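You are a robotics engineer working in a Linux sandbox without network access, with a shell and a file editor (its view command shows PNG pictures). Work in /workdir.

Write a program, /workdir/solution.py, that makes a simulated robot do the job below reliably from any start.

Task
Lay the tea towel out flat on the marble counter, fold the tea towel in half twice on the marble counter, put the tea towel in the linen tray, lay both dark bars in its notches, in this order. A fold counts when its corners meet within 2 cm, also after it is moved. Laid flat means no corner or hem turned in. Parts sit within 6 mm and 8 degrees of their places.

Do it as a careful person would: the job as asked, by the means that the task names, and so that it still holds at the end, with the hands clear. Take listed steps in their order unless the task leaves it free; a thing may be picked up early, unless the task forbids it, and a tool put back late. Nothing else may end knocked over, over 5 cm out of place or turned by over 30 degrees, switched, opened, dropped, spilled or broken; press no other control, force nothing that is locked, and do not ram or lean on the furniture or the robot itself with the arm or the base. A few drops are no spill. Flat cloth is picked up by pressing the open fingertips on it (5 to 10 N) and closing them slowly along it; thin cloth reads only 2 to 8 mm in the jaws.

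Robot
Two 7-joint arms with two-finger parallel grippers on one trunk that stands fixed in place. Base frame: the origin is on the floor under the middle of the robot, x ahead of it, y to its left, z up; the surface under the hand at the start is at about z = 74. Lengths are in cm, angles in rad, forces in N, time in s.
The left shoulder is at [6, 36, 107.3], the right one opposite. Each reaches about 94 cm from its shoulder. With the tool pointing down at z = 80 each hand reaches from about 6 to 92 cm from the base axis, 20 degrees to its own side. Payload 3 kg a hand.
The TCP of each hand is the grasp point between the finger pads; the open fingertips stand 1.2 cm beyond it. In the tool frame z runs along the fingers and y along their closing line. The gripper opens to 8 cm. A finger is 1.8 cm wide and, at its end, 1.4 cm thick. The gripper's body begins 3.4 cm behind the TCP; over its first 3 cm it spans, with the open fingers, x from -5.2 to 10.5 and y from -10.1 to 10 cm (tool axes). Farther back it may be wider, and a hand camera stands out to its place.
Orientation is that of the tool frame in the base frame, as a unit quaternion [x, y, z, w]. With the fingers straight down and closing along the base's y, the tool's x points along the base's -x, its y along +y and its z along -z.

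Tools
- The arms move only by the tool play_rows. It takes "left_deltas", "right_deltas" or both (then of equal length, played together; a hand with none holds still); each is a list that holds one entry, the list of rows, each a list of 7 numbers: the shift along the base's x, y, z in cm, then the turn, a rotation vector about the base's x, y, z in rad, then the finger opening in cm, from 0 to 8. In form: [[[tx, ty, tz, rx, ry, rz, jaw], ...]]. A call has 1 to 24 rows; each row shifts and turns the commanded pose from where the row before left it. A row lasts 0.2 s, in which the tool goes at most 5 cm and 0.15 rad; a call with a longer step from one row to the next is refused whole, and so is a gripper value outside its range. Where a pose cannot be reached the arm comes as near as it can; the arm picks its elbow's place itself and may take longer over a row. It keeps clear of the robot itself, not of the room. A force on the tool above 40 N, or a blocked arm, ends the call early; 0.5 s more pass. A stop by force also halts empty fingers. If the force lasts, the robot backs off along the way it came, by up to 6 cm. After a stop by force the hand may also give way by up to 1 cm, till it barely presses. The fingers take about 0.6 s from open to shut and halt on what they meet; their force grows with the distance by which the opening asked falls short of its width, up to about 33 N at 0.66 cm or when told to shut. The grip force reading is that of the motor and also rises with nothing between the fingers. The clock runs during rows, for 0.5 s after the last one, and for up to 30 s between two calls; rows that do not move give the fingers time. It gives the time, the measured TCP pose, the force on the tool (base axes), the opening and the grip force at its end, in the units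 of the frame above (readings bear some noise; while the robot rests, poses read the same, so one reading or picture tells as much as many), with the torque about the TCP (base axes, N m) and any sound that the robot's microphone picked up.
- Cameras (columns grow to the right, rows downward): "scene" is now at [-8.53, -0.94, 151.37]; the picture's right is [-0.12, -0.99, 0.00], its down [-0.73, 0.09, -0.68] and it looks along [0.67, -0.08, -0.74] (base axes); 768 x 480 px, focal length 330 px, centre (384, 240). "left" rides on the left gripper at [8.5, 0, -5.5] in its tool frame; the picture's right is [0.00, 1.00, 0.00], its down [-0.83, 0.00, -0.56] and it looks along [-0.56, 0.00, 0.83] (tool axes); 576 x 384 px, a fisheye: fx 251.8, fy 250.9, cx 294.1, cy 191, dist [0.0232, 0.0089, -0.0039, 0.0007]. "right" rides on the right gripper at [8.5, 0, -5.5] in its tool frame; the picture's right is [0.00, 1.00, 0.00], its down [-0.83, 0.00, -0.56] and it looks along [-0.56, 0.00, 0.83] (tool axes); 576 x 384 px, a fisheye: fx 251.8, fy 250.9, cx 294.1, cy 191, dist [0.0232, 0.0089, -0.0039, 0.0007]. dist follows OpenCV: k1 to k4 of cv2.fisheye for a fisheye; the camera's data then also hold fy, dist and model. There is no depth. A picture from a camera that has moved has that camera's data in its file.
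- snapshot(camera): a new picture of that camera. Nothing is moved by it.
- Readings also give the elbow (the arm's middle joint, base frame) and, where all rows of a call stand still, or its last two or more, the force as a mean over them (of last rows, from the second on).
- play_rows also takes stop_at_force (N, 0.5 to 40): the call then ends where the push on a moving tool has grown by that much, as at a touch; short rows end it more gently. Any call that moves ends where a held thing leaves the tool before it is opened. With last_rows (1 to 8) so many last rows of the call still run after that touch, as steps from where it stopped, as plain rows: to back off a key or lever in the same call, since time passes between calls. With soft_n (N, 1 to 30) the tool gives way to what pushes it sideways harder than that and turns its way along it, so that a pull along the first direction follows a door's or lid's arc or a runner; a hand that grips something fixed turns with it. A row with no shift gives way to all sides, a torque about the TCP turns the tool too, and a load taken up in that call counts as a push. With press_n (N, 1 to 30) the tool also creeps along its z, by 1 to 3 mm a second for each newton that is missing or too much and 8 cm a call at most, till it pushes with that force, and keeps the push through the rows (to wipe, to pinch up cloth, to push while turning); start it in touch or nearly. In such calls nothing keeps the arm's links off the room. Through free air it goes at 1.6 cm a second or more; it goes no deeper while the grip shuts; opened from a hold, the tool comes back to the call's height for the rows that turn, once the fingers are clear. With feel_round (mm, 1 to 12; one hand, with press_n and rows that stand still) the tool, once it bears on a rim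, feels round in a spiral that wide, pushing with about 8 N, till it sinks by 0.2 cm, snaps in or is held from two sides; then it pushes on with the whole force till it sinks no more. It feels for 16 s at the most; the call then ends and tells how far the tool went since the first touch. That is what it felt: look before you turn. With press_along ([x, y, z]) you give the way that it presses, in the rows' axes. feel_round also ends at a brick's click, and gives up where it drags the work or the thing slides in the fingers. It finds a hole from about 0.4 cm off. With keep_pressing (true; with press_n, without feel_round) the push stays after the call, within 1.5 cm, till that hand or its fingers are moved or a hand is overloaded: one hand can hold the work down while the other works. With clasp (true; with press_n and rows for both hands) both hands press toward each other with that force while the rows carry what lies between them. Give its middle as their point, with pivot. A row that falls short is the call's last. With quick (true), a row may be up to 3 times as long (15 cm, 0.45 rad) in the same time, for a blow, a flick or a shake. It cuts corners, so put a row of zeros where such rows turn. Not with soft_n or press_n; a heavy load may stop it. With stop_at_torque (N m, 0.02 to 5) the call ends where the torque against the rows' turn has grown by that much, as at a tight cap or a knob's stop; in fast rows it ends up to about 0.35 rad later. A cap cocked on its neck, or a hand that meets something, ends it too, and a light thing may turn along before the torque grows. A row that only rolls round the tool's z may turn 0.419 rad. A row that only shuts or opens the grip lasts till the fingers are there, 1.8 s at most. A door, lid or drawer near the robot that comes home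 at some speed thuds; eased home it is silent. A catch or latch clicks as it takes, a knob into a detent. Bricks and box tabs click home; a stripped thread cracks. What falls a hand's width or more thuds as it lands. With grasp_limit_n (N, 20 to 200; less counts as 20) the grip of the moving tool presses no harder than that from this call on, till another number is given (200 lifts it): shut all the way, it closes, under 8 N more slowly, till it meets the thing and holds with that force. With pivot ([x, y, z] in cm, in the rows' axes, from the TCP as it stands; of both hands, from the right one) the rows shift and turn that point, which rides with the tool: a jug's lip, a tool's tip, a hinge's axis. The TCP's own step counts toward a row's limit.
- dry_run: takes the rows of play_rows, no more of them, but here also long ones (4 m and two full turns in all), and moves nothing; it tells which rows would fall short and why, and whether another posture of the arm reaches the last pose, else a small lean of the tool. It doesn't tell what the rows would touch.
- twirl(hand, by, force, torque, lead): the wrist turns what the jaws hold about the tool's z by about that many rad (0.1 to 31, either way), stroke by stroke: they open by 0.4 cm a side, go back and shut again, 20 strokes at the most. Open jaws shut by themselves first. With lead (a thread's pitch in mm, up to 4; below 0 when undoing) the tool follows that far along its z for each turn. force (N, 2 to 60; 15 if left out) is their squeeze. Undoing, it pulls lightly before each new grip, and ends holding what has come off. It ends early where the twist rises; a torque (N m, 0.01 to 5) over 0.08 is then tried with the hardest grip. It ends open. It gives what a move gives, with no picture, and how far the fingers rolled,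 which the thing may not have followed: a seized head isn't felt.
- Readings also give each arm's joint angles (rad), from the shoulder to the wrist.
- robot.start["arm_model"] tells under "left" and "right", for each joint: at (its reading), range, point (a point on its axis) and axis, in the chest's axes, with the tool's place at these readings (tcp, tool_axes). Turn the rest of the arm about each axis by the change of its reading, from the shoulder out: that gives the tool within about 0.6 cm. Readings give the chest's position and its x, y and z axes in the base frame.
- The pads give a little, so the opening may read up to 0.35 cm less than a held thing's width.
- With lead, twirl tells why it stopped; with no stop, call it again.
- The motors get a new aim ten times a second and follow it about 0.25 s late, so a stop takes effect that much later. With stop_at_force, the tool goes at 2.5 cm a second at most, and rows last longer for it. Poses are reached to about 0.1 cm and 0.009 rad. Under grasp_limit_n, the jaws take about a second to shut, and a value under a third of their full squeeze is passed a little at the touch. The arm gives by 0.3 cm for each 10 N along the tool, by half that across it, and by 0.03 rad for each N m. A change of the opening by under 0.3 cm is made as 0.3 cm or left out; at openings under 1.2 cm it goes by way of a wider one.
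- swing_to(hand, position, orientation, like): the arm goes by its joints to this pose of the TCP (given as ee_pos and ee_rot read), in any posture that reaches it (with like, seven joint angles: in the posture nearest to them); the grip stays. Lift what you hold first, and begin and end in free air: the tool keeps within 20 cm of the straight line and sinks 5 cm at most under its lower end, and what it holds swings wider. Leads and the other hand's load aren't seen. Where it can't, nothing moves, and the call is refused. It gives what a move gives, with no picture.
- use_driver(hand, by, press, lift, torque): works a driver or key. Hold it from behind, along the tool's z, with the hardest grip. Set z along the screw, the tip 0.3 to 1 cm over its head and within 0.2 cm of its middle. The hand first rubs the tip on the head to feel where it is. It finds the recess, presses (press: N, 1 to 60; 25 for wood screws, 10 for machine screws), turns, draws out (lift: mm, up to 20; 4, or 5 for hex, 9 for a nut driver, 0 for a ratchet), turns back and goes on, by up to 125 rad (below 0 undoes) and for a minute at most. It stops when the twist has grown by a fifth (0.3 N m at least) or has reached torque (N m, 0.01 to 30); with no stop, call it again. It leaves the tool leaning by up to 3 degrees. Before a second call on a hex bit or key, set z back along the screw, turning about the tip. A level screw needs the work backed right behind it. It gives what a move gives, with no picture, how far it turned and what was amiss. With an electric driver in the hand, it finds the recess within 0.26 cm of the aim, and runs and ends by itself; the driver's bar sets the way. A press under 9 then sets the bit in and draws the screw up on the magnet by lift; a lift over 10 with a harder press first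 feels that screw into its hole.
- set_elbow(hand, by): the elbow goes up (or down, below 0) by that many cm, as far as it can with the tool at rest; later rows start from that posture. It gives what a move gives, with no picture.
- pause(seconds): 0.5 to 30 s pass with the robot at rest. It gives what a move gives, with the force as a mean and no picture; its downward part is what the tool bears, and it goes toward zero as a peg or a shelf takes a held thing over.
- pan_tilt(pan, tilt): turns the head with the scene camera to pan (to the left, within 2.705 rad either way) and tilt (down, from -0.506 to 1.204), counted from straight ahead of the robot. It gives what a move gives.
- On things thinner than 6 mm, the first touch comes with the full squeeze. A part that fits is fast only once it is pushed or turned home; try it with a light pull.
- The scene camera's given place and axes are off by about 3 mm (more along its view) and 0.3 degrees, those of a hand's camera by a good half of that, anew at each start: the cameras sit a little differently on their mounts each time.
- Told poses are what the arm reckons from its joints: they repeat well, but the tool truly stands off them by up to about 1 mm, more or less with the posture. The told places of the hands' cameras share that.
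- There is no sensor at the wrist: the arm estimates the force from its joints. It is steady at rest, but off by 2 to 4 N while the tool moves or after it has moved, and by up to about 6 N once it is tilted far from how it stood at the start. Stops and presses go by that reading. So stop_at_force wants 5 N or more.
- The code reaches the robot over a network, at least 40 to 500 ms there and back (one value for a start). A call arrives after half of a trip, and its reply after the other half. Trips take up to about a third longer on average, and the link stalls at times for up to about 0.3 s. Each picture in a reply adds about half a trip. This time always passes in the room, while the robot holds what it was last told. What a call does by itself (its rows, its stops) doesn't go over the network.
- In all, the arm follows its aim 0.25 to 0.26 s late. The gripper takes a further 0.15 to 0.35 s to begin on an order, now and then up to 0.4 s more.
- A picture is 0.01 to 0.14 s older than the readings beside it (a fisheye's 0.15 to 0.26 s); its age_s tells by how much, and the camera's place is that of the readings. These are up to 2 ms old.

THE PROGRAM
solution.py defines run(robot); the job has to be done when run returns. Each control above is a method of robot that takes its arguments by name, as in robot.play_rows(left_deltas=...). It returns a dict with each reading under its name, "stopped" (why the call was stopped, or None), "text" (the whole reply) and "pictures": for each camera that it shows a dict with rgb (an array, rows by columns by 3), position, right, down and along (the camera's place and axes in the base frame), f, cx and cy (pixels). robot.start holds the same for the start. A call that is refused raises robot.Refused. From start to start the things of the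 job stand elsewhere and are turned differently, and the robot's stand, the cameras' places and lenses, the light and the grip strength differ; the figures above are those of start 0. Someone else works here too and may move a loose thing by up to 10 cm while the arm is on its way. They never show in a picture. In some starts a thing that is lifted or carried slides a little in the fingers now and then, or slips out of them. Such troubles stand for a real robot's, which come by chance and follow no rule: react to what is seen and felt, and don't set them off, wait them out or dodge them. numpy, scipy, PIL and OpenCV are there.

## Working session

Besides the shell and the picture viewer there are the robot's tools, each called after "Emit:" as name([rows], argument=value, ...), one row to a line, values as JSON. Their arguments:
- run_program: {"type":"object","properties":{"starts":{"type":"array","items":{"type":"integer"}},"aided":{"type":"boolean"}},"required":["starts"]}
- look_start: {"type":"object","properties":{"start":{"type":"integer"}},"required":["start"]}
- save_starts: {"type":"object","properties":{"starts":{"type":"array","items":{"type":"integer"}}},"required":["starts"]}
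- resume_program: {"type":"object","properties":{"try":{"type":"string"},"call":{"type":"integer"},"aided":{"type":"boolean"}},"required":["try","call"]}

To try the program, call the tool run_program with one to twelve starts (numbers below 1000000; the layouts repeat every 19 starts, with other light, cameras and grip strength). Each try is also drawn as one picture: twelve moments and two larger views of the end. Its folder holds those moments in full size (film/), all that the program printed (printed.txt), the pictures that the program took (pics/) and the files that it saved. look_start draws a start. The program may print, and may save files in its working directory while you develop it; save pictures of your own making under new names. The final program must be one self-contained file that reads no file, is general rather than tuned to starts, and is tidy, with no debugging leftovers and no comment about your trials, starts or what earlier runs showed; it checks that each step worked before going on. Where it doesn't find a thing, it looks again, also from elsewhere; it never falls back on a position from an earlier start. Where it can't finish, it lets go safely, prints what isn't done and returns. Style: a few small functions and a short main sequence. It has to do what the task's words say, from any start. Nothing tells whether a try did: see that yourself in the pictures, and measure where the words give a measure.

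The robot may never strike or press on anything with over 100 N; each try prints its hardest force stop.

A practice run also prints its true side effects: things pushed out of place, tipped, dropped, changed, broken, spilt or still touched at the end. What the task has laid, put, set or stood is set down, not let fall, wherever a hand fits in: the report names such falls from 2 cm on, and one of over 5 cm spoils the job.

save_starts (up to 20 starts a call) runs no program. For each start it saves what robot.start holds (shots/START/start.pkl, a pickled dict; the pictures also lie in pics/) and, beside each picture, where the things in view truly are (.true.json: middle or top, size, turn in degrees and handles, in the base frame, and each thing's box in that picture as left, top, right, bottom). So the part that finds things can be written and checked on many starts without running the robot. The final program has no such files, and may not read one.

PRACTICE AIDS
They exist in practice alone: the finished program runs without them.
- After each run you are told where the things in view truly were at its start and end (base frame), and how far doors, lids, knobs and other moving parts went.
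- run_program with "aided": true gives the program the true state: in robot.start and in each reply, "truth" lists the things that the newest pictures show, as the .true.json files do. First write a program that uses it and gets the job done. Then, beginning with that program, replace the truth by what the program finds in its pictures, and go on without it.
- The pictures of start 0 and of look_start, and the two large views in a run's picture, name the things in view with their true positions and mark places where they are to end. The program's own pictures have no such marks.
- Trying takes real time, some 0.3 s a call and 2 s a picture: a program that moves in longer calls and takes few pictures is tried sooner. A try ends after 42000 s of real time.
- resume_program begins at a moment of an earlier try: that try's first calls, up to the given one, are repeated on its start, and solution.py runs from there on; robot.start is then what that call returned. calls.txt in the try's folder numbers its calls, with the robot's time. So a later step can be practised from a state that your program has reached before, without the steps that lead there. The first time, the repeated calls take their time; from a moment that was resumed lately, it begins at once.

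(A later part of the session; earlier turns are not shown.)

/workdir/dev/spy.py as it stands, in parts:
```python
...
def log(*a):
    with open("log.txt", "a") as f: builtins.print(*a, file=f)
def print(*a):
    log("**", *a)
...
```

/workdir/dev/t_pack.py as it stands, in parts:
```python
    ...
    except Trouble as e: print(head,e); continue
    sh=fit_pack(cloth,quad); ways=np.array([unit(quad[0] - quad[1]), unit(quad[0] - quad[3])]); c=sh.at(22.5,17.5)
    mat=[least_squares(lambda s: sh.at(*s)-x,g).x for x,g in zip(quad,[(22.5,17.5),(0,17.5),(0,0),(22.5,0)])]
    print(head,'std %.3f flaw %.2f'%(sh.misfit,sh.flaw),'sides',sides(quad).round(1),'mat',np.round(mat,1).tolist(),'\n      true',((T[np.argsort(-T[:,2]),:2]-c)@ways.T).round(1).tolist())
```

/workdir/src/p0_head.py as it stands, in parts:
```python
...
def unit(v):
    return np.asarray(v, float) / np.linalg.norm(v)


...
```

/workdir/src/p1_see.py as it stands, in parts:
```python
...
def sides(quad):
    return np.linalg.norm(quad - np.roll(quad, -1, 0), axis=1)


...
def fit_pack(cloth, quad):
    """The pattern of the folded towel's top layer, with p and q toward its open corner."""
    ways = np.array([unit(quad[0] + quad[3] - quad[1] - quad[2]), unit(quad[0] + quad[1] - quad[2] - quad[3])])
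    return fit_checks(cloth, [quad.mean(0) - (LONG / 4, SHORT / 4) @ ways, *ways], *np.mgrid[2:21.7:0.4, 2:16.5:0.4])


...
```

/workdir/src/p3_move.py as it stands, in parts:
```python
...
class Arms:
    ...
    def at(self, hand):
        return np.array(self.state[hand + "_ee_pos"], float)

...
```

View /workdir/v/a.png

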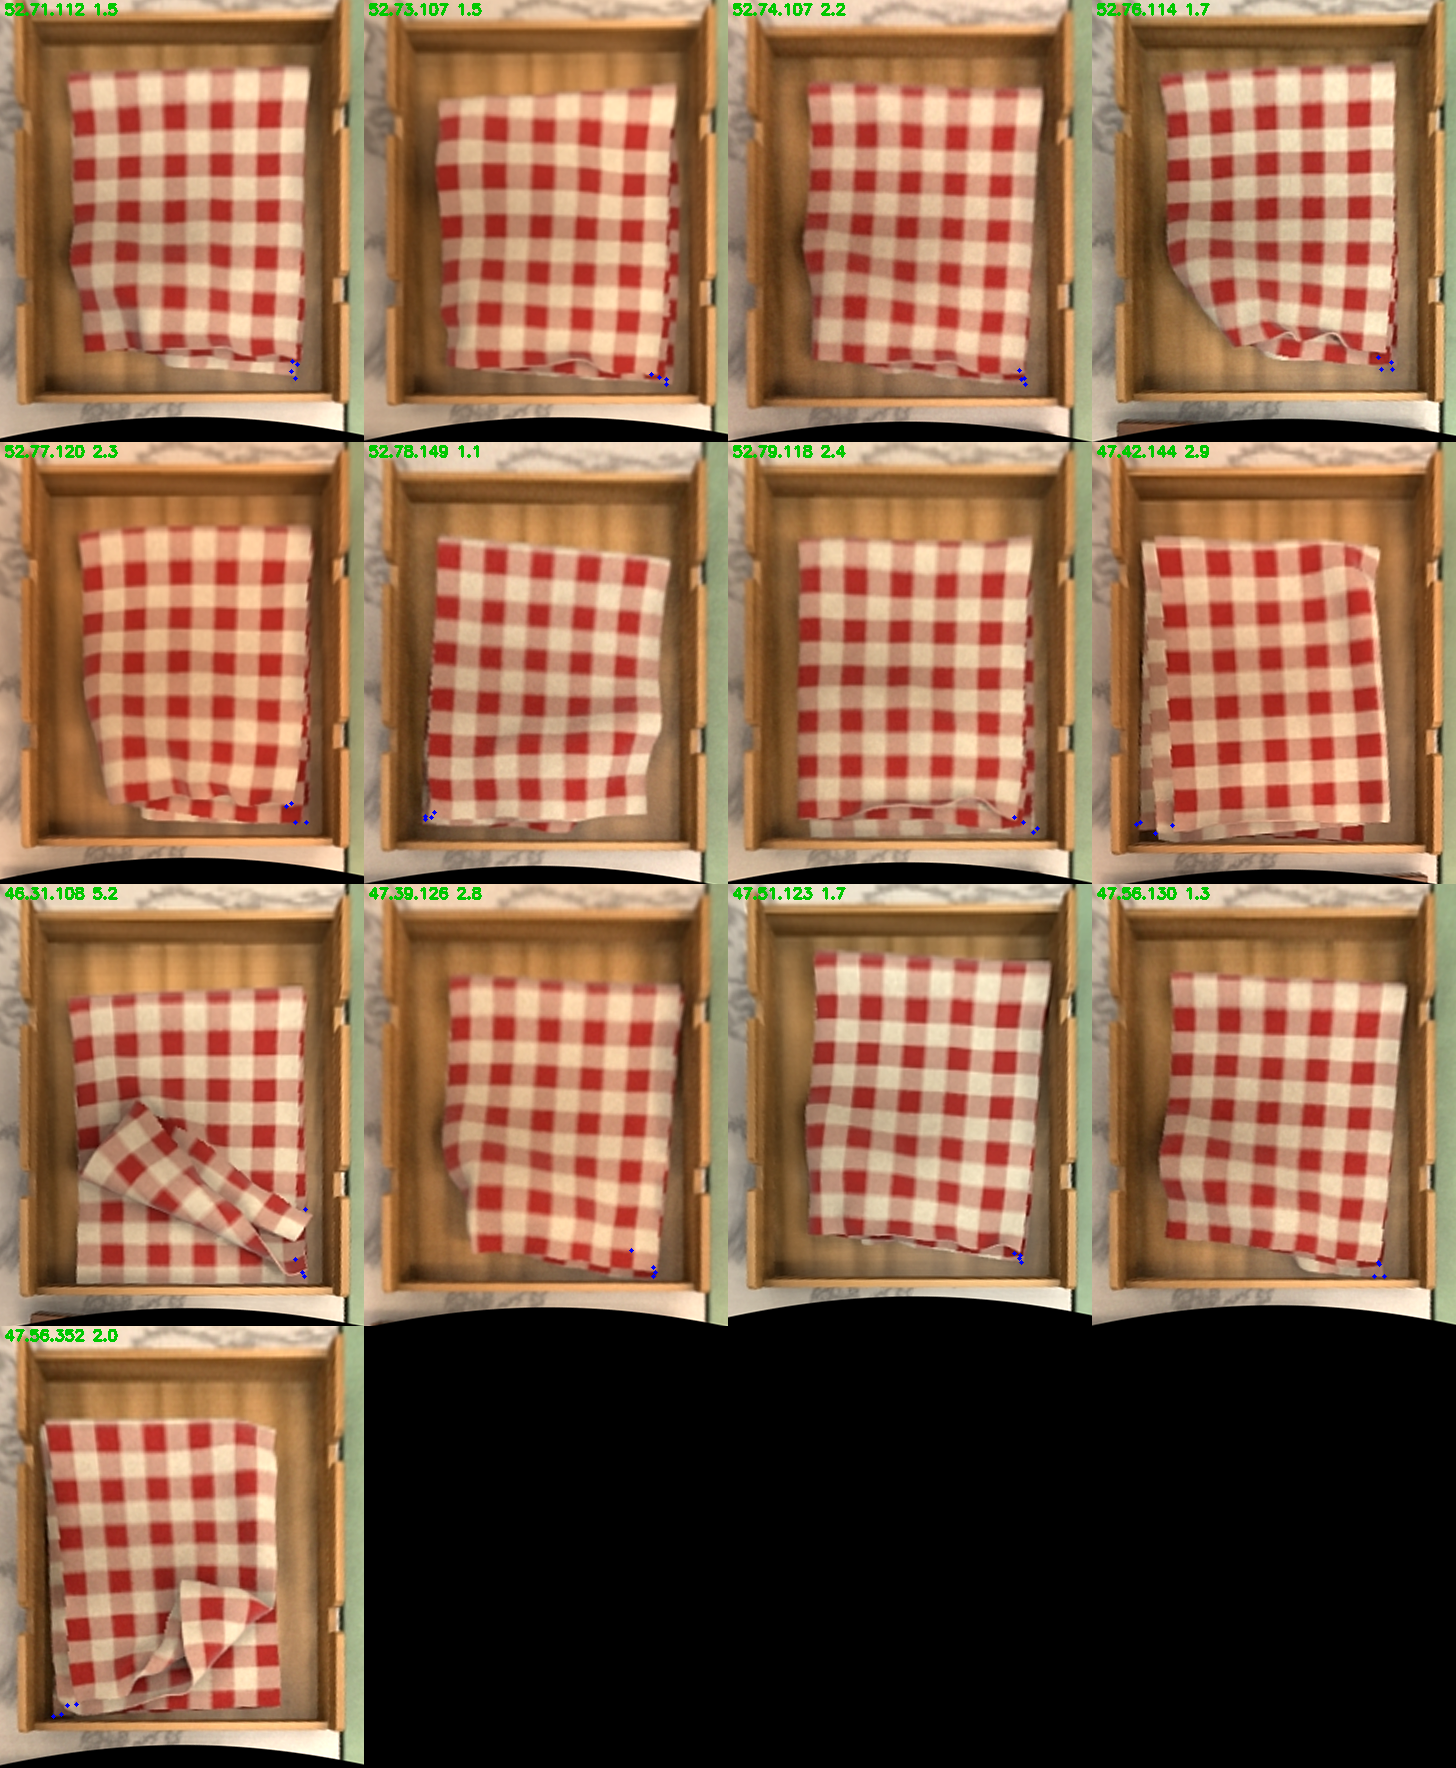

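```bash
cd /workdir; for f in runs/0{1,2,3}*_start*/solution.py; do n=$(basename $(dirname $f) | cut -c1-3); echo "$n $(grep -oE '^def (slide_to_edge|take_[a-z]*|lay_in[a-z_]*|carry[a-z_]*|stow[a-z_]*|clamp[a-z_]*|to_tray[a-z_]*|pick[a-z_]*)' $f | sed 's/def //' | tr '\n' ' ')"; done | sort -u | uniq -f1 | head -30; ls dev | tr '\n' ' '; grep -il "clamp" dev/*.py | head; grep -h -A2 '"""' runs/0{0,1,2}*_start*/solution.py | grep -iE "tray|overhang" | sort | uniq -c | sort -rn | head -12 | cut -c1-170
```

```text
010 
014 take_long 
038 take_long carry 
base.py build.sh c1.py c2.py c3.py chir.py crop.py dry.py e1.py e10.py e2.py e3.py e4.py e5.py e6.py e7.py e8.py e9.py ed.py endv.py f1.py f1q.py f2.py f2q.py f3.py f4.py f5.py f6.py f7.py fq.py g1.py hang.py last.py lays.py pics.py pinches.py sheet.py smoke.py smoke2.py spy.py story.py stripv.py t2.py t3.py t4.py t_bar.py t_card.py t_corner.py t_pack.py t_sheet.py t_sheet2.py t_shift.py t_top.py t_tray.py tails.py tips.py tools.py trayv.py tri.py tt.py tv.py var.sh x1.py x10.py x11.py x12.py x13.py x14.py x2.py x3.py x4.py x5.py x6.py x7.py x8.py x9.py zc.py dev/f2q.py
dev/story.py
dev/x13.py
dev/x14.py
     43 """Spread a tea towel, fold it twice, put it in the linen tray and lay two bars across it.
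     43     ends = [np.dstack([s * (TRAY[0] / 2 + out), along * TRAY[1], 0 * out + END_WALL]) for s in (-1, 1)]
     43     """The rough pose of the tray, with its angle along the notched walls."""
     43     """The exact pose of the tray, from its outline as seen from above it."""
```

```bash
cd /workdir; wc -l dev/x1[0-4].py dev/x[7-9].py; cat dev/x13.py | cut -c1-190; sed -n 1,45p dev/x12.py | cut -c1-190
```

```text
   35 dev/x10.py
   22 dev/x11.py
   19 dev/x12.py
   61 dev/x13.py
   70 dev/x14.py
   25 dev/x7.py
   25 dev/x8.py
   21 dev/x9.py
  278 total
CLEAR, SPAN, TRIES, INSET, HEM_DEPTH = 0.10, 41.0, 3, 1.7, 2.7
def T(robot): return np.array([t for t in robot.truth if t["name"] == "tea towel"][0]["own_corners"])
def tell2(robot, tag):
    t = T(robot); builtins.print(tag, np.round(t - t[2], 1).tolist(), t[2], [x for x in robot.truth if x["name"] == "tea towel"][0]["top_z"])
def sweep(arms, hand, edge, depth, w, force=10, step=.5):
    arms.jaw[hand] = w
    arms.move(**{hand: [over(hand, edge._replace(at=edge.at + (depth - w / 2) * edge.inward), z) for z in (79.5, 77.6, 76.2)]})
    widths = np.linspace(w, 1.4, round((w - 1.4) / step) + 1); d = (widths[0] - widths[1]) / 2
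    arms.play({hand: [[0] * 6 + [w]] * 4 + [[*edge.inward * d, 0, 0, 0, 0, j] for j in widths[1:]]}, press_n=force)
    arms.grip(0, hand)
def mpinch(arms, w, force=7, **spots):
    arms.jaw.update(dict.fromkeys(spots, w))
    arms.move(**{h: [raised(s, z) for z in (78.5, 77.1, 76.2)] for h, s in spots.items()})
    widths = np.linspace(w, 1.4, round((w - 1.4) / .7) + 1)[1:]
    arms.play({h: [[0] * 6 + [w]] * 4 + [[0] * 6 + [j] for j in widths] for h in spots}, press_n=force)
    arms.grip(0, *spots)
F = 45.4; site = Site(45.2, 51.2, 84.5, 14.2)
def first(robot, arms):
    a, b = np.array([76.2, 32.3]), np.array([49.5, -6.0]); d = unit(a - b)
    arms.jaw.update(left=0, right=0)
    arms.move(left=[pose(a, z, 0) for z in (84, 78.5, 77, 76)], right=[pose(b, z, 0) for z in (84, 78.5, 77, 76)])
    arms.play({h: [[0] * 7] * 4 + [[*d * s * .2, 0, 0, 0, 0, 0]] * 5 for h, s in zip(HANDS, (1, -1))}, press_n=5)
    arms.move(**{h: [arms.here(h, 84)] for h in HANDS})
    t = T(robot)[:, :2]; w = 4.8; arms.jaw.update(left=w, right=w)
    along = unit(t[2] - t[3]); l, r = t[3] + 17.5 * unit(t[0] - t[3]), t[2] + 17.5 * unit(t[1] - t[2])
    S = {"left": pose(l + 2.5 * along, 84, heading(along)), "right": pose(r - 2.5 * along, 84, heading(-along))}
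    arms.move(**{h: [s] for h, s in S.items()}); mpinch(arms, w, **S); builtins.print(arms.opening("left"), arms.opening("right"))
    y, x = (arms.at("left")[1] + arms.at("right")[1]) / 2, arms.at("left")[0]; span = arms.at("left")[1] - arms.at("right")[1]
    arms.move(step=3, **abreast(y, span, (x, 94, 0), (F - 2, 94, 0))); arms.rest(1); tell2(robot, "hang")
    arms.move(step=2.5, **abreast(y, span, (F + 3, 90.5, 0), (F + 11, 87.5, 0), (F + 17, 83, 0), (F + 21, 76.8, 0)))
    arms.grip(6, *HANDS); arms.move(**{h: [arms.here(h, 88)] for h in HANDS}); tell2(robot, "fold1")
def second(robot, arms):
    t = T(robot)[:, :2]; edge = Edge((t[1] + t[2]) / 2 + (8.5, 0), way(0), way(90)); arms.jaw["left"] = 5
    arms.move(left=[arms.here("left", 92), over("left", edge, 88)], right=[parked(site, "right")] * 2)
    sweep(arms, "left", edge, 3, 5); p = arms.at("left"); o = arms.opening("left")
    go = lambda *pts: arms.move(step=2.5, left=[pose((x, y), z, 0) for y, z in pts]); x = p[0]
    go((p[1] + 3, 80), (p[1] + 9, 87), (p[1] + 20, 91)); builtins.print(o, arms.opening("left"))
    t = T(robot); end = t[[0, 3], 1].mean(); x = t[[0, 3], 0].mean() + 8.5
    go((end - 14, 87), (end - 7, 81)); t = T(robot); end = t[[0, 3], 1].mean()
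    go((end - 2.7, 76.6)); arms.look("left")
    arms.grip(7, "left"); go((end - 2, 88)); tell2(robot, "fold2")
    arms.move(left=[parked(site, "left")], right=[pose((F + 2, 12), 96, 0)]); arms.look("right")
def slide(robot, arms):
    t = T(robot)[:, :2].mean(0); p = t + (7, -11); goal = np.array([F - V["h"] + 7, 8]); arms.jaw["right"] = 8
    arms.move(right=[pose(p, z, 0) for z in (82, 78, 76.3)]); n = int(np.linalg.norm(goal - p) / 1.2) + 1
    arms.play({"right": [[0] * 6 + [8]] * 4 + [[*(goal - p) / n, 0, 0, 0, 0, 8]] * n}, press_n=4)
    arms.move(right=[arms.here("right", 88)]); tell2(robot, "slid")
def carry(robot, arms):
    y = T(robot)[:, 1].mean() - V["y"]; L = V["lean"]; arms.jaw["right"] = 8; d, n = way(L - 90), way(L)
    q = np.array([F, 74.2]) - 1.8 * d; P = lambda q: pose((q[0], y), q[1], 90, L)
    arms.move(right=[pose((F - 2, y), 90, 90, 20), P(q - 6 * d - 0.5 * n)]); arms.look("right")
    arms.move(step=2, right=[P(q - 0.5 * n)]); arms.look("right")
    arms.jaw["right"] = 0; arms.play({"right": [[n[0] * .1, 0, n[1] * .1, 0, 0, 0, w] for w in (6.5, 5, 3.5, 2.4, 1.4)]}); arms.grip(0, "right"); arms.look("right"); tell2(robot, "clamped");
    arms.move(step=2.5, right=[pose((F, y), 80, 90, L - 10), pose((F + 5, y), 88, 90, 25), pose((F + 12, y), 96, 90)]); arms.rest(.5); tell2(robot, "hang"); arms.look("right")
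    builtins.print(o, arms.opening("right"), T(robot) - arms.at("right")); tx, ty = 73.5, -37
    arms.move(step=3, right=[pose((tx, ty + 18), 96, 0), pose((tx, ty + 17), 91.5, 0)]); arms.rest(.5); arms.look("right")
    arms.move(step=2, right=[pose((tx, ty + 7), 90, 0), pose((tx, ty), 85.5, 0), pose((tx, ty - 6), 77.6, 0)]); tell2(robot, "down"); arms.look("right")
    arms.grip(6, "right"); arms.move(right=[pose((tx, ty - 6), 88, 0), pose((tx - 8, ty), 100, 0)]); tell2(robot, "up3"); arms.look("right")
def trial(robot):
    arms = Arms(robot)
    for step in V["steps"]: step(robot, arms)
CLEAR, SPAN, TRIES, INSET, HEM_DEPTH = 0.10, 41.0, 3, 1.7, 2.7
def dry(robot, arms, **paths):
    rows = {h: [] for h in paths}
    for h, path in paths.items():
        start, turn = arms.here(h), arms.turn(h)
        for end in path:
            rows[h] += list(arms.leg(h, start, turn, end, 3)); start, turn = end, orientation(h, end)
    try: r = robot.r.dry_run(**{h + "_deltas": [np.array(r).tolist()] for h, r in rows.items()})
    except robot.Refused as e: return "refused " + str(e)[:80]
    return r["text"]
def trial(robot):
    arms = Arms(robot); arms.move(left=[pose((45, 48), 104, 0)], right=[pose((50, -20), 100, 0)])
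    first = 0
    for F in (30.5, 35.4, 40.5, 50.4):
        for yaw in (90, -90):
            for lean in (50, 70):
                for y in (-20, -8, 4, 16):
                    t = dry(robot, arms, right=[pose((F + 5, y), 92, yaw), pose((F - 5, y), 78, yaw, lean), pose((F - 1.5, y), 74, yaw, lean), pose((F + 5, y), 86, yaw, 25), pose((F + 12, y)
                    log("DRY", F, yaw, lean, y, t.replace("\n", " "))
```

```bash
cd /workdir; python - <<'E'
import glob,re,numpy as np
from collections import defaultdict
S=defaultdict(list)
for d in sorted(sum((glob.glob(f'runs/{r:03d}_start*') for r in (46,47,50,51,52,53)),[])):
    prev=None; n={}
    for l in open(d+'/log.txt'):
        if not l[0].isdigit(): continue
        w=l.split()[2]
        if 'pinch>' not in w: n={}; continue
        if w.endswith('pinch>grip'):
            for h,p,o in re.findall(r' ([LR])(\[[^]]*\]) F\S+ o(\S+)',l):
                p=np.array(eval(p)); r=np.hypot(p[0]-6,p[1]-(36 if h=='L' else -36)); n[h]=n.get(h,0)+1
                kind=[k for k in('fold_once','fold_end','pinch_tip','pinch_mate','by_hem','fetch','by_corner') if k in w][0]
                S[kind,'near' if r<44 else 'far',n[h]].append((float(o)>0.08,d[5:].replace('_start','.')))
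for k in sorted(S): print(k,sum(a for a,_ in S[k]),'/',len(S[k]),' '.join(sorted({s for a,s in S[k] if not a})))
E
```

```text
('by_corner', 'far', 1) 73 / 76 046.25 050.61 050.63
('by_corner', 'far', 2) 3 / 3 
('by_corner', 'far', 3) 1 / 2 053.83
('by_corner', 'near', 1) 30 / 36 047.47 053.83
('by_corner', 'near', 2) 1 / 6 053.83
('by_corner', 'near', 3) 0 / 3 053.83
('by_hem', 'far', 1) 4 / 5 052.75
('by_hem', 'far', 2) 1 / 1 
('by_hem', 'near', 1) 4 / 5 050.58
('by_hem', 'near', 2) 0 / 1 050.58
('by_hem', 'near', 3) 0 / 1 050.58
('fetch', 'far', 1) 2 / 2 
('fold_end', 'far', 1) 42 / 42 
('fold_once', 'far', 1) 101 / 101 
('fold_once', 'near', 1) 1 / 1 
('pinch_mate', 'far', 1) 68 / 68 
('pinch_tip', 'far', 1) 121 / 127 046.28 047.52 047.53 050.61 052.79
('pinch_tip', 'far', 2) 3 / 6 047.52 047.53
('pinch_tip', 'far', 3) 0 / 3 047.52 047.53
('pinch_tip', 'near', 1) 5 / 5 
```

```bash
cd /workdir; python - <<'E'
import re
s=open('dev/t_pack.py').read()
s=s[:s.index("    sh=fit_pack")]+'''    sh=fit_pack(cloth,quad); ways=np.array([unit(quad[0] - quad[1]), unit(quad[0] - quad[3])])
    off=lambda i,p,q: ((sh.at(p,q)-quad[i])@ways.T).round(1).tolist()
    print(head,'std %.3f flaw %.2f'%(sh.misfit,sh.flaw),'sides',sides(quad).round(1).tolist(),'O',off(0,22.5,17.5),'B',off(3,22.5,0),'true',((T[np.argsort(-T[:,2]),:2]-quad[0])@ways.T).round(1).tolist())
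'''
open('dev/t_pack.py','w').write(s)
E
python dev/t_pack.py 46 47 52 | sed 's/, /,/g'
```

```text
46.20.77 top  -1 true 1.1/1.8 std 0.039 flaw 0.10 sides [22.5,17.2,22.6,17.0] O [-0.1,-1.0] B [0.3,-0.7] true [[-0.2,-0.1],[-0.2,-0.7],[-0.3,0.1],[-1.1,-0.7]]
46.20.102 tray -1 true 0.9/1.4 std 0.063 flaw 0.14 sides [23.9,17.7,21.2,17.0] O [-1.5,-1.6] B [0.6,-0.3] true [[-1.2,-1.1],[-1.4,-1.7],[-1.0,-0.8],[-1.5,-1.5]]
46.27.96 top  -1 true 22.9/22.9 the towel is out of shape
46.31.83 top  -1 true 1.0/1.5 std 0.052 flaw 0.15 sides [22.4,17.1,22.5,17.5] O [0.0,-1.6] B [-0.2,-0.0] true [[0.4,-1.3],[0.3,-0.4],[0.2,-0.3],[-0.4,-1.1]]
46.31.108 tray -1 true 5.2/5.2 std 0.187 flaw 0.56 sides [22.5,17.6,21.7,17.4] O [-2.9,2.4] B [-1.6,2.5] true [[-1.5,-1.1],[-5.4,-0.3],[-0.2,-0.4],[-0.5,-0.5]]
47.38.337 top  +1 true 5.7/5.8 std 0.066 flaw 0.27 sides [22.7,18.2,22.3,17.6] O [-1.2,-6.6] B [0.3,2.1] true [[-4.2,-4.0],[0.1,-0.2],[-1.7,-0.1],[-0.8,-1.1]]
47.38.376 tray +1 true 5.4/5.5 std 0.064 flaw 0.20 sides [22.7,17.6,22.3,17.5] O [-1.6,-3.9] B [-0.1,1.2] true [[-4.0,-3.6],[0.1,-0.1],[-1.2,0.6],[0.0,-0.1]]
47.39.100 top  -1 true 0.7/1.0 std 0.040 flaw 0.08 sides [22.6,17.5,21.8,16.7] O [-0.4,-0.4] B [-0.1,-0.2] true [[0.2,-0.0],[0.7,-0.0],[0.3,0.2],[0.1,-0.3]]
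47.39.126 tray -1 true 2.6/2.8 std 0.071 flaw 0.32 sides [23.3,18.4,20.6,15.8] O [-1.4,-0.9] B [0.9,-1.1] true [[-1.6,-0.8],[-1.2,-0.6],[-0.9,-0.6],[-2.8,-2.7]]
47.41.227 top  +1 true 2.0/2.0 std 0.035 flaw 0.10 sides [22.4,17.9,22.4,16.8] O [-0.1,-0.5] B [0.1,-1.0] true [[-0.1,-0.7],[0.3,-0.2],[-1.5,0.0],[-0.7,-1.8]]
47.41.252 tray +1 true 2.2/2.2 std 0.120 flaw 0.43 sides [23.5,17.1,20.3,18.1] O [-0.0,0.7] B [2.0,4.2] true [[-0.7,-0.7],[-0.0,-0.2],[-1.6,0.5],[-0.9,-1.5]]
47.42.112 top  +1 true 1.7/1.9 std 0.043 flaw 0.10 sides [22.6,17.2,21.6,17.8] O [0.5,-0.2] B [-0.1,0.8] true [[-0.3,-1.8],[-0.5,-0.1],[-0.0,-0.7],[-0.7,-1.1]]
47.42.144 tray +1 true 2.8/2.9 std 0.058 flaw 0.16 sides [22.4,17.3,23.0,19.1] O [0.7,-0.7] B [-1.6,1.1] true [[-0.7,-2.1],[-0.8,0.7],[-0.1,-0.8],[-0.9,0.4]]
47.45.82 top  -1 true 1.3/1.6 std 0.042 flaw 0.13 sides [22.8,17.2,22.6,17.2] O [0.1,-0.7] B [0.1,-0.3] true [[-0.2,-0.8],[-0.3,-0.3],[-0.8,-0.5],[-1.4,-1.0]]
47.51.97 top  -1 true 0.8/1.7 std 0.048 flaw 0.15 sides [22.2,17.4,22.4,16.9] O [0.0,-0.5] B [-0.0,-0.1] true [[-0.2,-0.4],[0.0,-0.0],[0.1,-0.0],[-0.5,-0.6]]
47.51.123 tray -1 true 0.9/1.7 std 0.055 flaw 0.13 sides [23.1,17.5,21.6,17.2] O [-0.6,-0.9] B [0.5,-0.6] true [[-0.8,-1.3],[-0.6,-0.7],[-0.1,-0.6],[-0.4,-0.8]]
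47.52.122 top  -1 true 4.9/5.1 std 0.125 flaw 0.50 sides [23.2,17.5,21.6,17.2] O [-1.3,0.5] B [0.2,3.6] true [[-1.5,-0.8],[-5.7,-1.3],[-0.8,-0.5],[-1.5,-0.1]]
47.52.155 tray -1 true 5.5/5.7 std 0.119 flaw 0.44 sides [23.4,17.0,20.9,18.0] O [-0.4,-3.1] B [0.6,-1.6] true [[-6.4,-1.9],[-1.3,-0.8],[-0.9,-0.7],[-1.1,-0.2]]
47.53.177 top  -1 true 6.0/6.0 std 0.088 flaw 0.38 sides [22.2,17.9,21.9,17.5] O [0.4,0.5] B [-3.6,-0.6] true [[0.3,-0.5],[-2.8,-5.2],[0.4,-0.4],[0.1,-0.0]]
47.53.203 tray -1 true 7.9/7.9 std 0.064 flaw 0.16 sides [22.4,17.0,22.8,18.2] O [0.0,-1.9] B [-0.1,-0.2] true [[-1.7,-0.9],[-0.6,-0.0],[-5.7,-6.2],[-0.8,-0.6]]
47.55.310 top  +1 true 3.5/3.5 std 0.064 flaw 0.27 sides [23.7,17.7,21.5,16.9] O [-1.8,-0.2] B [-0.6,-1.4] true [[-1.0,-0.7],[-2.9,-0.2],[-4.0,-1.3],[-0.6,-0.6]]
47.56.104 top  -1 true 1.4/1.8 std 0.040 flaw 0.08 sides [22.3,17.7,22.0,16.5] O [-0.1,0.0] B [0.1,-0.0] true [[-0.4,-0.1],[-0.2,-0.3],[0.7,-0.2],[0.2,-1.4]]
47.56.130 tray -1 true 1.2/1.3 the towel is out of shape
47.56.327 top  +1 true 1.6/1.6 std 0.113 flaw 0.48 sides [21.8,16.7,21.8,17.3] O [1.2,0.4] B [1.8,-0.9] true [[-0.2,-0.6],[-0.1,-1.5],[0.3,-0.0],[0.4,-0.9]]
47.56.352 tray +1 true 2.0/2.0 std 0.102 flaw 0.37 sides [22.4,17.3,22.7,17.2] O [-0.5,0.8] B [-2.2,-0.2] true [[-0.6,-0.8],[-0.6,-1.5],[0.2,0.3],[0.1,-0.3]]
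52.64.93 top  +1 true 10.4/10.5 std 0.102 flaw 0.37 sides [23.2,17.3,21.9,17.8] O [-1.6,-0.6] B [-0.4,1.3] true [[0.2,-1.5],[-9.1,-6.6],[-1.1,-0.4],[-0.6,-0.7]]
52.64.118 tray +1 true 27.1/27.2 the towel is out of shape
52.69.82 top  -1 true 3.9/3.9 std 0.091 flaw 0.34 sides [22.2,16.8,22.2,17.6] O [1.9,-4.7] B [-1.0,1.4] true [[-0.0,-2.4],[0.7,-0.2],[-0.9,-3.8],[0.1,-0.3]]
52.71.87 top  -1 true 1.2/1.3 std 0.043 flaw 0.17 sides [22.5,17.0,22.0,17.1] O [-0.3,-0.4] B [0.2,-0.0] true [[-0.0,-0.2],[0.1,-0.0],[0.9,-0.2],[-0.1,-0.8]]
52.71.112 tray -1 true 1.3/1.5 std 0.062 flaw 0.18 sides [24.2,18.0,20.9,17.0] O [-1.7,-0.7] B [0.8,0.5] true [[-1.3,-0.6],[-1.5,-1.0],[-0.2,-0.6],[-0.7,-1.0]]
52.73.82 top  -1 true 1.1/1.2 std 0.042 flaw 0.18 sides [22.7,17.4,22.2,17.4] O [0.1,-1.4] B [-0.2,-0.5] true [[0.2,-0.6],[0.1,-1.3],[0.4,-0.2],[-0.4,-0.6]]
52.73.107 tray -1 true 1.4/1.5 std 0.059 flaw 0.17 sides [23.2,18.3,20.3,18.1] O [-0.8,-2.2] B [0.0,-1.2] true [[-0.8,-1.8],[-1.1,-2.4],[-0.2,-1.2],[-0.6,-1.2]]
52.74.82 top  -1 true 1.1/2.0 std 0.045 flaw 0.20 sides [22.8,17.0,22.8,17.0] O [0.2,-0.4] B [-0.1,-0.3] true [[-0.6,-0.5],[-0.1,-0.4],[0.0,-0.2],[-0.8,-0.9]]
52.74.107 tray -1 true 1.2/2.2 std 0.055 flaw 0.12 sides [23.3,17.6,21.2,16.9] O [-1.0,-0.8] B [0.5,-1.3] true [[-1.7,-1.0],[-1.1,-0.5],[-0.6,-0.4],[-1.0,-0.7]]
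52.76.82 top  -1 true 1.2/1.5 std 0.049 flaw 0.11 sides [22.9,16.8,22.1,16.8] O [-0.5,-1.3] B [0.2,0.5] true [[0.1,-0.5],[-0.6,-0.9],[-0.1,0.2],[-1.0,-0.3]]
52.76.114 tray -1 true 1.4/1.7 std 0.068 flaw 0.40 sides [24.2,17.4,20.1,17.6] O [-1.5,-0.9] B [1.2,1.9] true [[-1.6,-2.1],[-0.7,-1.6],[-0.7,-0.8],[-1.2,-1.0]]
52.77.95 top  -1 true 1.9/2.2 std 0.046 flaw 0.14 sides [22.8,17.1,21.9,17.1] O [-1.3,-1.7] B [-0.0,0.4] true [[-1.1,-1.6],[0.2,-0.7],[-0.2,0.0],[-0.8,-0.1]]
52.77.120 tray -1 true 2.1/2.3 std 0.060 flaw 0.15 sides [23.5,17.8,21.5,16.0] O [-2.1,-1.6] B [-0.4,-1.5] true [[-0.8,-1.4],[-2.1,-2.2],[-0.8,-0.5],[-2.3,-1.9]]
52.78.125 top  +1 true 0.3/1.2 std 0.035 flaw 0.09 sides [22.1,17.0,22.4,17.0] O [0.2,-0.4] B [-0.0,-0.5] true [[-0.1,-0.5],[0.1,-0.4],[-0.1,-0.4],[-0.1,-0.6]]
52.78.149 tray +1 true 0.9/1.1 std 0.062 flaw 0.16 sides [22.3,17.5,20.1,17.1] O [-0.9,-0.9] B [0.0,0.1] true [[-1.3,-1.0],[-0.9,-0.8],[-0.8,-0.3],[-1.0,-0.3]]
52.79.86 top  -1 true 1.1/1.8 std 0.055 flaw 0.33 sides [22.6,17.2,22.3,17.2] O [0.1,-1.2] B [0.0,-0.4] true [[-0.0,-1.3],[-0.0,-0.6],[0.4,-0.3],[-0.4,-0.6]]
52.79.118 tray -1 true 2.0/2.4 std 0.067 flaw 0.28 sides [22.6,17.7,22.6,18.3] O [-1.7,-1.4] B [-1.2,-0.3] true [[-1.3,-1.8],[-0.9,-1.1],[-0.2,-0.3],[-0.5,0.0]]
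```

```bash
cd /workdir; wc -l src/*; cat src/p0_head.py src/p3_move.py
```

```text
   55 src/p0_head.py
  284 src/p1_see.py
  143 src/p2_things.py
  181 src/p3_move.py
  315 src/p4_towel.py
  165 src/p5_fold.py
  112 src/p6_bars.py
 1255 total
"""Spread a tea towel, fold it twice, put it in the linen tray and lay two bars across it.

Lengths are in cm and angles in degrees, in the robot's base frame.
"""
from collections import namedtuple
from contextlib import suppress
from itertools import product, takewhile

import cv2
import numpy as np
from scipy import ndimage
from scipy.optimize import least_squares, minimize
from scipy.spatial.transform import Rotation

TOP = 74.0                      # height of the counter
TOUCH = 75.4                    # TCP height with the fingertips on cloth
LONG, SHORT = 45.0, 35.0        # the towel's sides
STRIPE = 1.765                  # width of its stripes
PUSH = 10                       # N with which the fingertips bear on cloth
CLEAR = 0.10                    # the worst misfit of a corner that lies open
INSET = 1.7                     # a corner is pinched this far along its hem
SPAN = 41.2                     # between the hands when they hold a long hem taut
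OVERHANG = 4.0                  # of the folded towel's corner, to take it by its faces
TRAY = (28.0, 22.8)             # outer size of the tray
RIM, END_WALL = 78.6, 77.3      # heights of its notched walls and of its end walls
NOTCH, NOTCH_FLOOR = 6.0, 77.3  # how far the notches lie from its middle, and their height
BAR = (24.4, 1.6)               # length and thickness of a bar
GRIP_HEIGHT = 1.5               # of the TCP over a held bar's underside
TRIES, ROUNDS = 8, 14           # fresh starts with the towel, and rounds of looking and acting in a step
PATIENCE = 3000                 # seconds after which the towel is given up
NEAREST = 38.0                  # the hands rise freely only this far from the trunk
HANDS = ("left", "right")
SHOULDER = {"left": np.array([6, 36, 107.3]), "right": np.array([6, -36, 107.3])}
MID_YAW = {"left": -65, "right": 35}    # the middle of each wrist's turning range
DOWN = Rotation.from_quat([0, 1, 0, 0])


class Trouble(Exception):
    """A step did not work out."""


def unit(v):
    return np.asarray(v, float) / np.linalg.norm(v)


def way(angle):
    return np.array([np.cos(np.radians(angle)), np.sin(np.radians(angle))])


def heading(v):
    return np.degrees(np.arctan2(v[1], v[0]))


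def left_of(v):
    return np.array([-v[1], v[0]])


# ---------------------------------------------------------------- moving

def pose(at, z, yaw, lean=0.0):
    """A hand's pose: it faces the heading yaw, and its fingers point to the right of straight down by lean."""
    return np.array([at[0], at[1], z, yaw, lean], float)


def raised(spot, z):
    return pose(spot, z, *spot[3:])


def wrist_turn(hand, yaw):
    """The heading as it lies within the hand's turning range."""
    return (yaw - MID_YAW[hand] + 180) % 360 - 180 + MID_YAW[hand]


Edge = namedtuple("Edge", "at along inward dip", defaults=[0.0])


def over(hand, edge, z):
    """The pose over a point of an edge, with the jaws across it and tilted down outside it by its dip."""
    return pose(edge.at, z, wrist_turn(hand, heading(edge.along)), -edge.dip * left_of(edge.along) @ edge.inward)


def orientation(hand, spot):
    """The tool's orientation for a pose, tipped outward where the arm is too short for it and inward where cramped."""
    out, angles = spot[:3] - SHOULDER[hand], np.arange(-40, 80) * 0.015
    turn = Rotation.from_euler("xz", [-spot[4], spot[3]], degrees=True) * DOWN
    tips = Rotation.from_rotvec(np.outer(angles, unit([out[1], -out[0], 0]))) * turn
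    fingers = tips.apply([0, 0, 1])
    wrist = out - 20.7 * fingers
    along = (wrist * fingers).sum(1)
    stretch = np.hypot(along, np.linalg.norm(wrist - along[:, None] * fingers, axis=1) - 8.8)
    strain = np.abs(stretch - np.clip(stretch, np.clip(spot[2] - 58, 19, 27), 70))
    return tips[int(np.argmin(strain + 0.5 * np.abs(angles)))]


class Arms:
    """Both arms and the cameras."""

    def __init__(self, robot):
        self.robot, self.state = robot, dict(robot.start)
        self.jaw = {hand: self.opening(hand) * (self.opening(hand) > 2) for hand in HANDS}
        self.white = {}

    def at(self, hand):
        return np.array(self.state[hand + "_ee_pos"], float)

    def turn(self, hand):
        return Rotation.from_quat(self.state[hand + "_ee_rot"])

    def here(self, hand, z=None):
        """The upright pose nearest to the hand's, at height z if that is given."""
        q = (self.turn(hand) * DOWN.inv()).as_quat()
        yaw = wrist_turn(hand, np.degrees(2 * np.arctan2(q[2], q[3])))
        return pose(self.at(hand), z or self.at(hand)[2], yaw)

    def aloft(self, hand, z):
        """The upright pose over the hand, at height z or more."""
        x, y, height, yaw, _ = self.here(hand)
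        return pose((max(x, NEAREST), y), max(z, height), yaw)

    def opening(self, hand):
        return min(self.state[hand + "_opening"], 8.0)

    def holds(self, hand):
        return self.jaw[hand] == 0 and self.opening(hand) > 0.08

    def play(self, rows, **options):
        """Play rows for one or both hands and tell whether they were cut short."""
        deltas = {hand + "_deltas": [np.asarray(r, float).tolist()] for hand, r in rows.items()}
        try:
            self.state.update(self.robot.play_rows(**deltas, **options))
        except self.robot.Refused as refusal:
            raise Trouble(f"a move was refused: {refusal}") from refusal
        return bool(self.state["stopped"])

    def leg(self, hand, start, turn, end, count):
        """The rows that take a hand from a pose, held at the given turn, to another."""
        extra = (turn * orientation(hand, start).inv()).as_rotvec()
        turns = Rotation.concatenate([Rotation.from_rotvec(extra * (1 - s)) * orientation(hand, start + (end - start) * s)
                                      for s in np.linspace(0, 1, count + 1)])
        shift = np.tile((end - start)[:3] / count, (count, 1))
        return np.c_[shift, (turns[1:] * turns[:-1].inv()).as_rotvec(), np.full(count, self.jaw[hand])]

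    def rows(self, paths, step):
        """The rows that take the hands through their lists of poses together."""
        rows, starts = {hand: [] for hand in paths}, {hand: (self.here(hand), self.turn(hand)) for hand in paths}
        for ends in zip(*paths.values()):
            count, excess = 1, 2
            while excess > 1 and count < 200:
                legs = {hand: self.leg(hand, *starts[hand], end, count) for hand, end in zip(paths, ends)}
                excess = max(np.linalg.norm(leg[:, :6].reshape(-1, 2, 3) / [[step], [0.145]], axis=2).max()
                             for leg in legs.values())
                count = int(np.ceil(count * excess))
            for hand, end in zip(paths, ends):
                rows[hand] += list(legs[hand])
                starts[hand] = end, orientation(hand, end)
        return rows

    def move(self, step=4.8, **paths):
        """Move the hands through their lists of poses, by at most step in a row."""
        rows = self.rows(paths, step)
        for first in range(0, max(map(len, rows.values()), default=0), 24):
            if self.play({hand: r[first:first + 24] for hand, r in rows.items()}):
                raise Trouble(self.state["stopped"].split(";")[0])
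        for hand, path in paths.items():
            if np.linalg.norm(self.at(hand) - path[-1][:3]) > 1.5:
                raise Trouble(f"the {hand} hand did not get where it was sent")

    def feel(self, force, **paths):
        """Move slowly and tell whether a push of that force ended the move."""
        return self.play(self.rows(paths, 0.5), stop_at_force=force)

    def grip(self, width, *hands):
        self.jaw.update(dict.fromkeys(hands, width))
        self.play(dict.fromkeys(hands, [[0] * 6 + [width]]))

    def press(self, force, **steps):
        """Bear down on what lies under the fingertips, then go on through rows while pressing.

        The push is lighter near the shoulder, where the arm is stiff and a sliding fingertip judders.
        """
        reach = min(np.linalg.norm((self.at(hand) - SHOULDER[hand])[:2]) for hand in steps)
        force = min(force, max(6.0, float(reach) / 2 - 12))
        steps = {hand: [[0] * 6 + [self.jaw[hand]]] * 4 + rows for hand, rows in steps.items()}
        for first in range(0, max(map(len, steps.values())), 24):
            self.play({hand: rows[first:first + 24] for hand, rows in steps.items()}, press_n=force)

    def touch_down(self, **spots):
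        """Bring the hands to just over their poses, or to whatever the fingertips meet first."""
        self.move(**{hand: [raised(spot, max(self.at(hand)[2] - 4, 80.5)), raised(spot, 80.5)] for hand, spot in spots.items()})
        self.feel(10, **{hand: [raised(spot, spot[2] + 0.8)] for hand, spot in spots.items()})

    def pinch(self, width, **edges):
        """Press the open fingertips on the cloth and close them along it, from wider apart if they catch nothing.

        One finger sweeps an edge inward against the other. Where an edge has no inward, both close alike.
        """
        for extra in (0, 0.9, 1.8):
            self.jaw.update(dict.fromkeys(edges, width + extra))
            widths, step = np.linspace(width + extra, 1.4, round((width + extra - 1.4) / 0.6) + 1, retstep=True)
            self.touch_down(**{hand: over(hand, edge._replace(at=edge.at + (widths[0] / 2 - 2) * edge.inward), TOUCH)
                               for hand, edge in edges.items()})
            self.press(PUSH, **{hand: [[*edge.inward * -step / 2, 0, 0, 0, 0, w] for w in widths[1:]]
                                for hand, edge in edges.items()})
            self.grip(0, *edges)
            edges = {hand: edge for hand, edge in edges.items() if not self.holds(hand)}
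            if not edges:
                return
        raise Trouble("the pinch caught no cloth")

    def rise(self, *hands, z=88):
        self.move(**{hand: [self.here(hand, max(81.5, self.at(hand)[2])), self.aloft(hand, z)] for hand in hands})

    def release(self, width, *hands):
        self.grip(width, *hands)
        self.rise(*hands)

    def stroke(self, force, width, **strokes):
        """Press the fingertips on something at one pose and slide it to another."""
        self.jaw.update(dict.fromkeys(strokes, width))
        self.move(**{hand: [raised(start, 88)] for hand, (start, _) in strokes.items()})
        self.touch_down(**{hand: start for hand, (start, _) in strokes.items()})
        self.press(force, **self.rows({hand: [raised(end, self.at(hand)[2])] for hand, (_, end) in strokes.items()}, 0.6))
        self.rise(*strokes)

    def attempts(self, count):
        """Count attempts for as long as there is time for them."""
        return takewhile(lambda _: self.state["t"] < PATIENCE, range(count))

    def rest(self, seconds):
        self.state.update(self.robot.pause(seconds=seconds))

    def look(self, camera):
        pic = self.robot.snapshot(camera=camera)["pictures"][camera]
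        if camera not in self.white:
            self.white[camera] = marble_white(pic["rgb"])
        return balanced(pic, self.white[camera])
```

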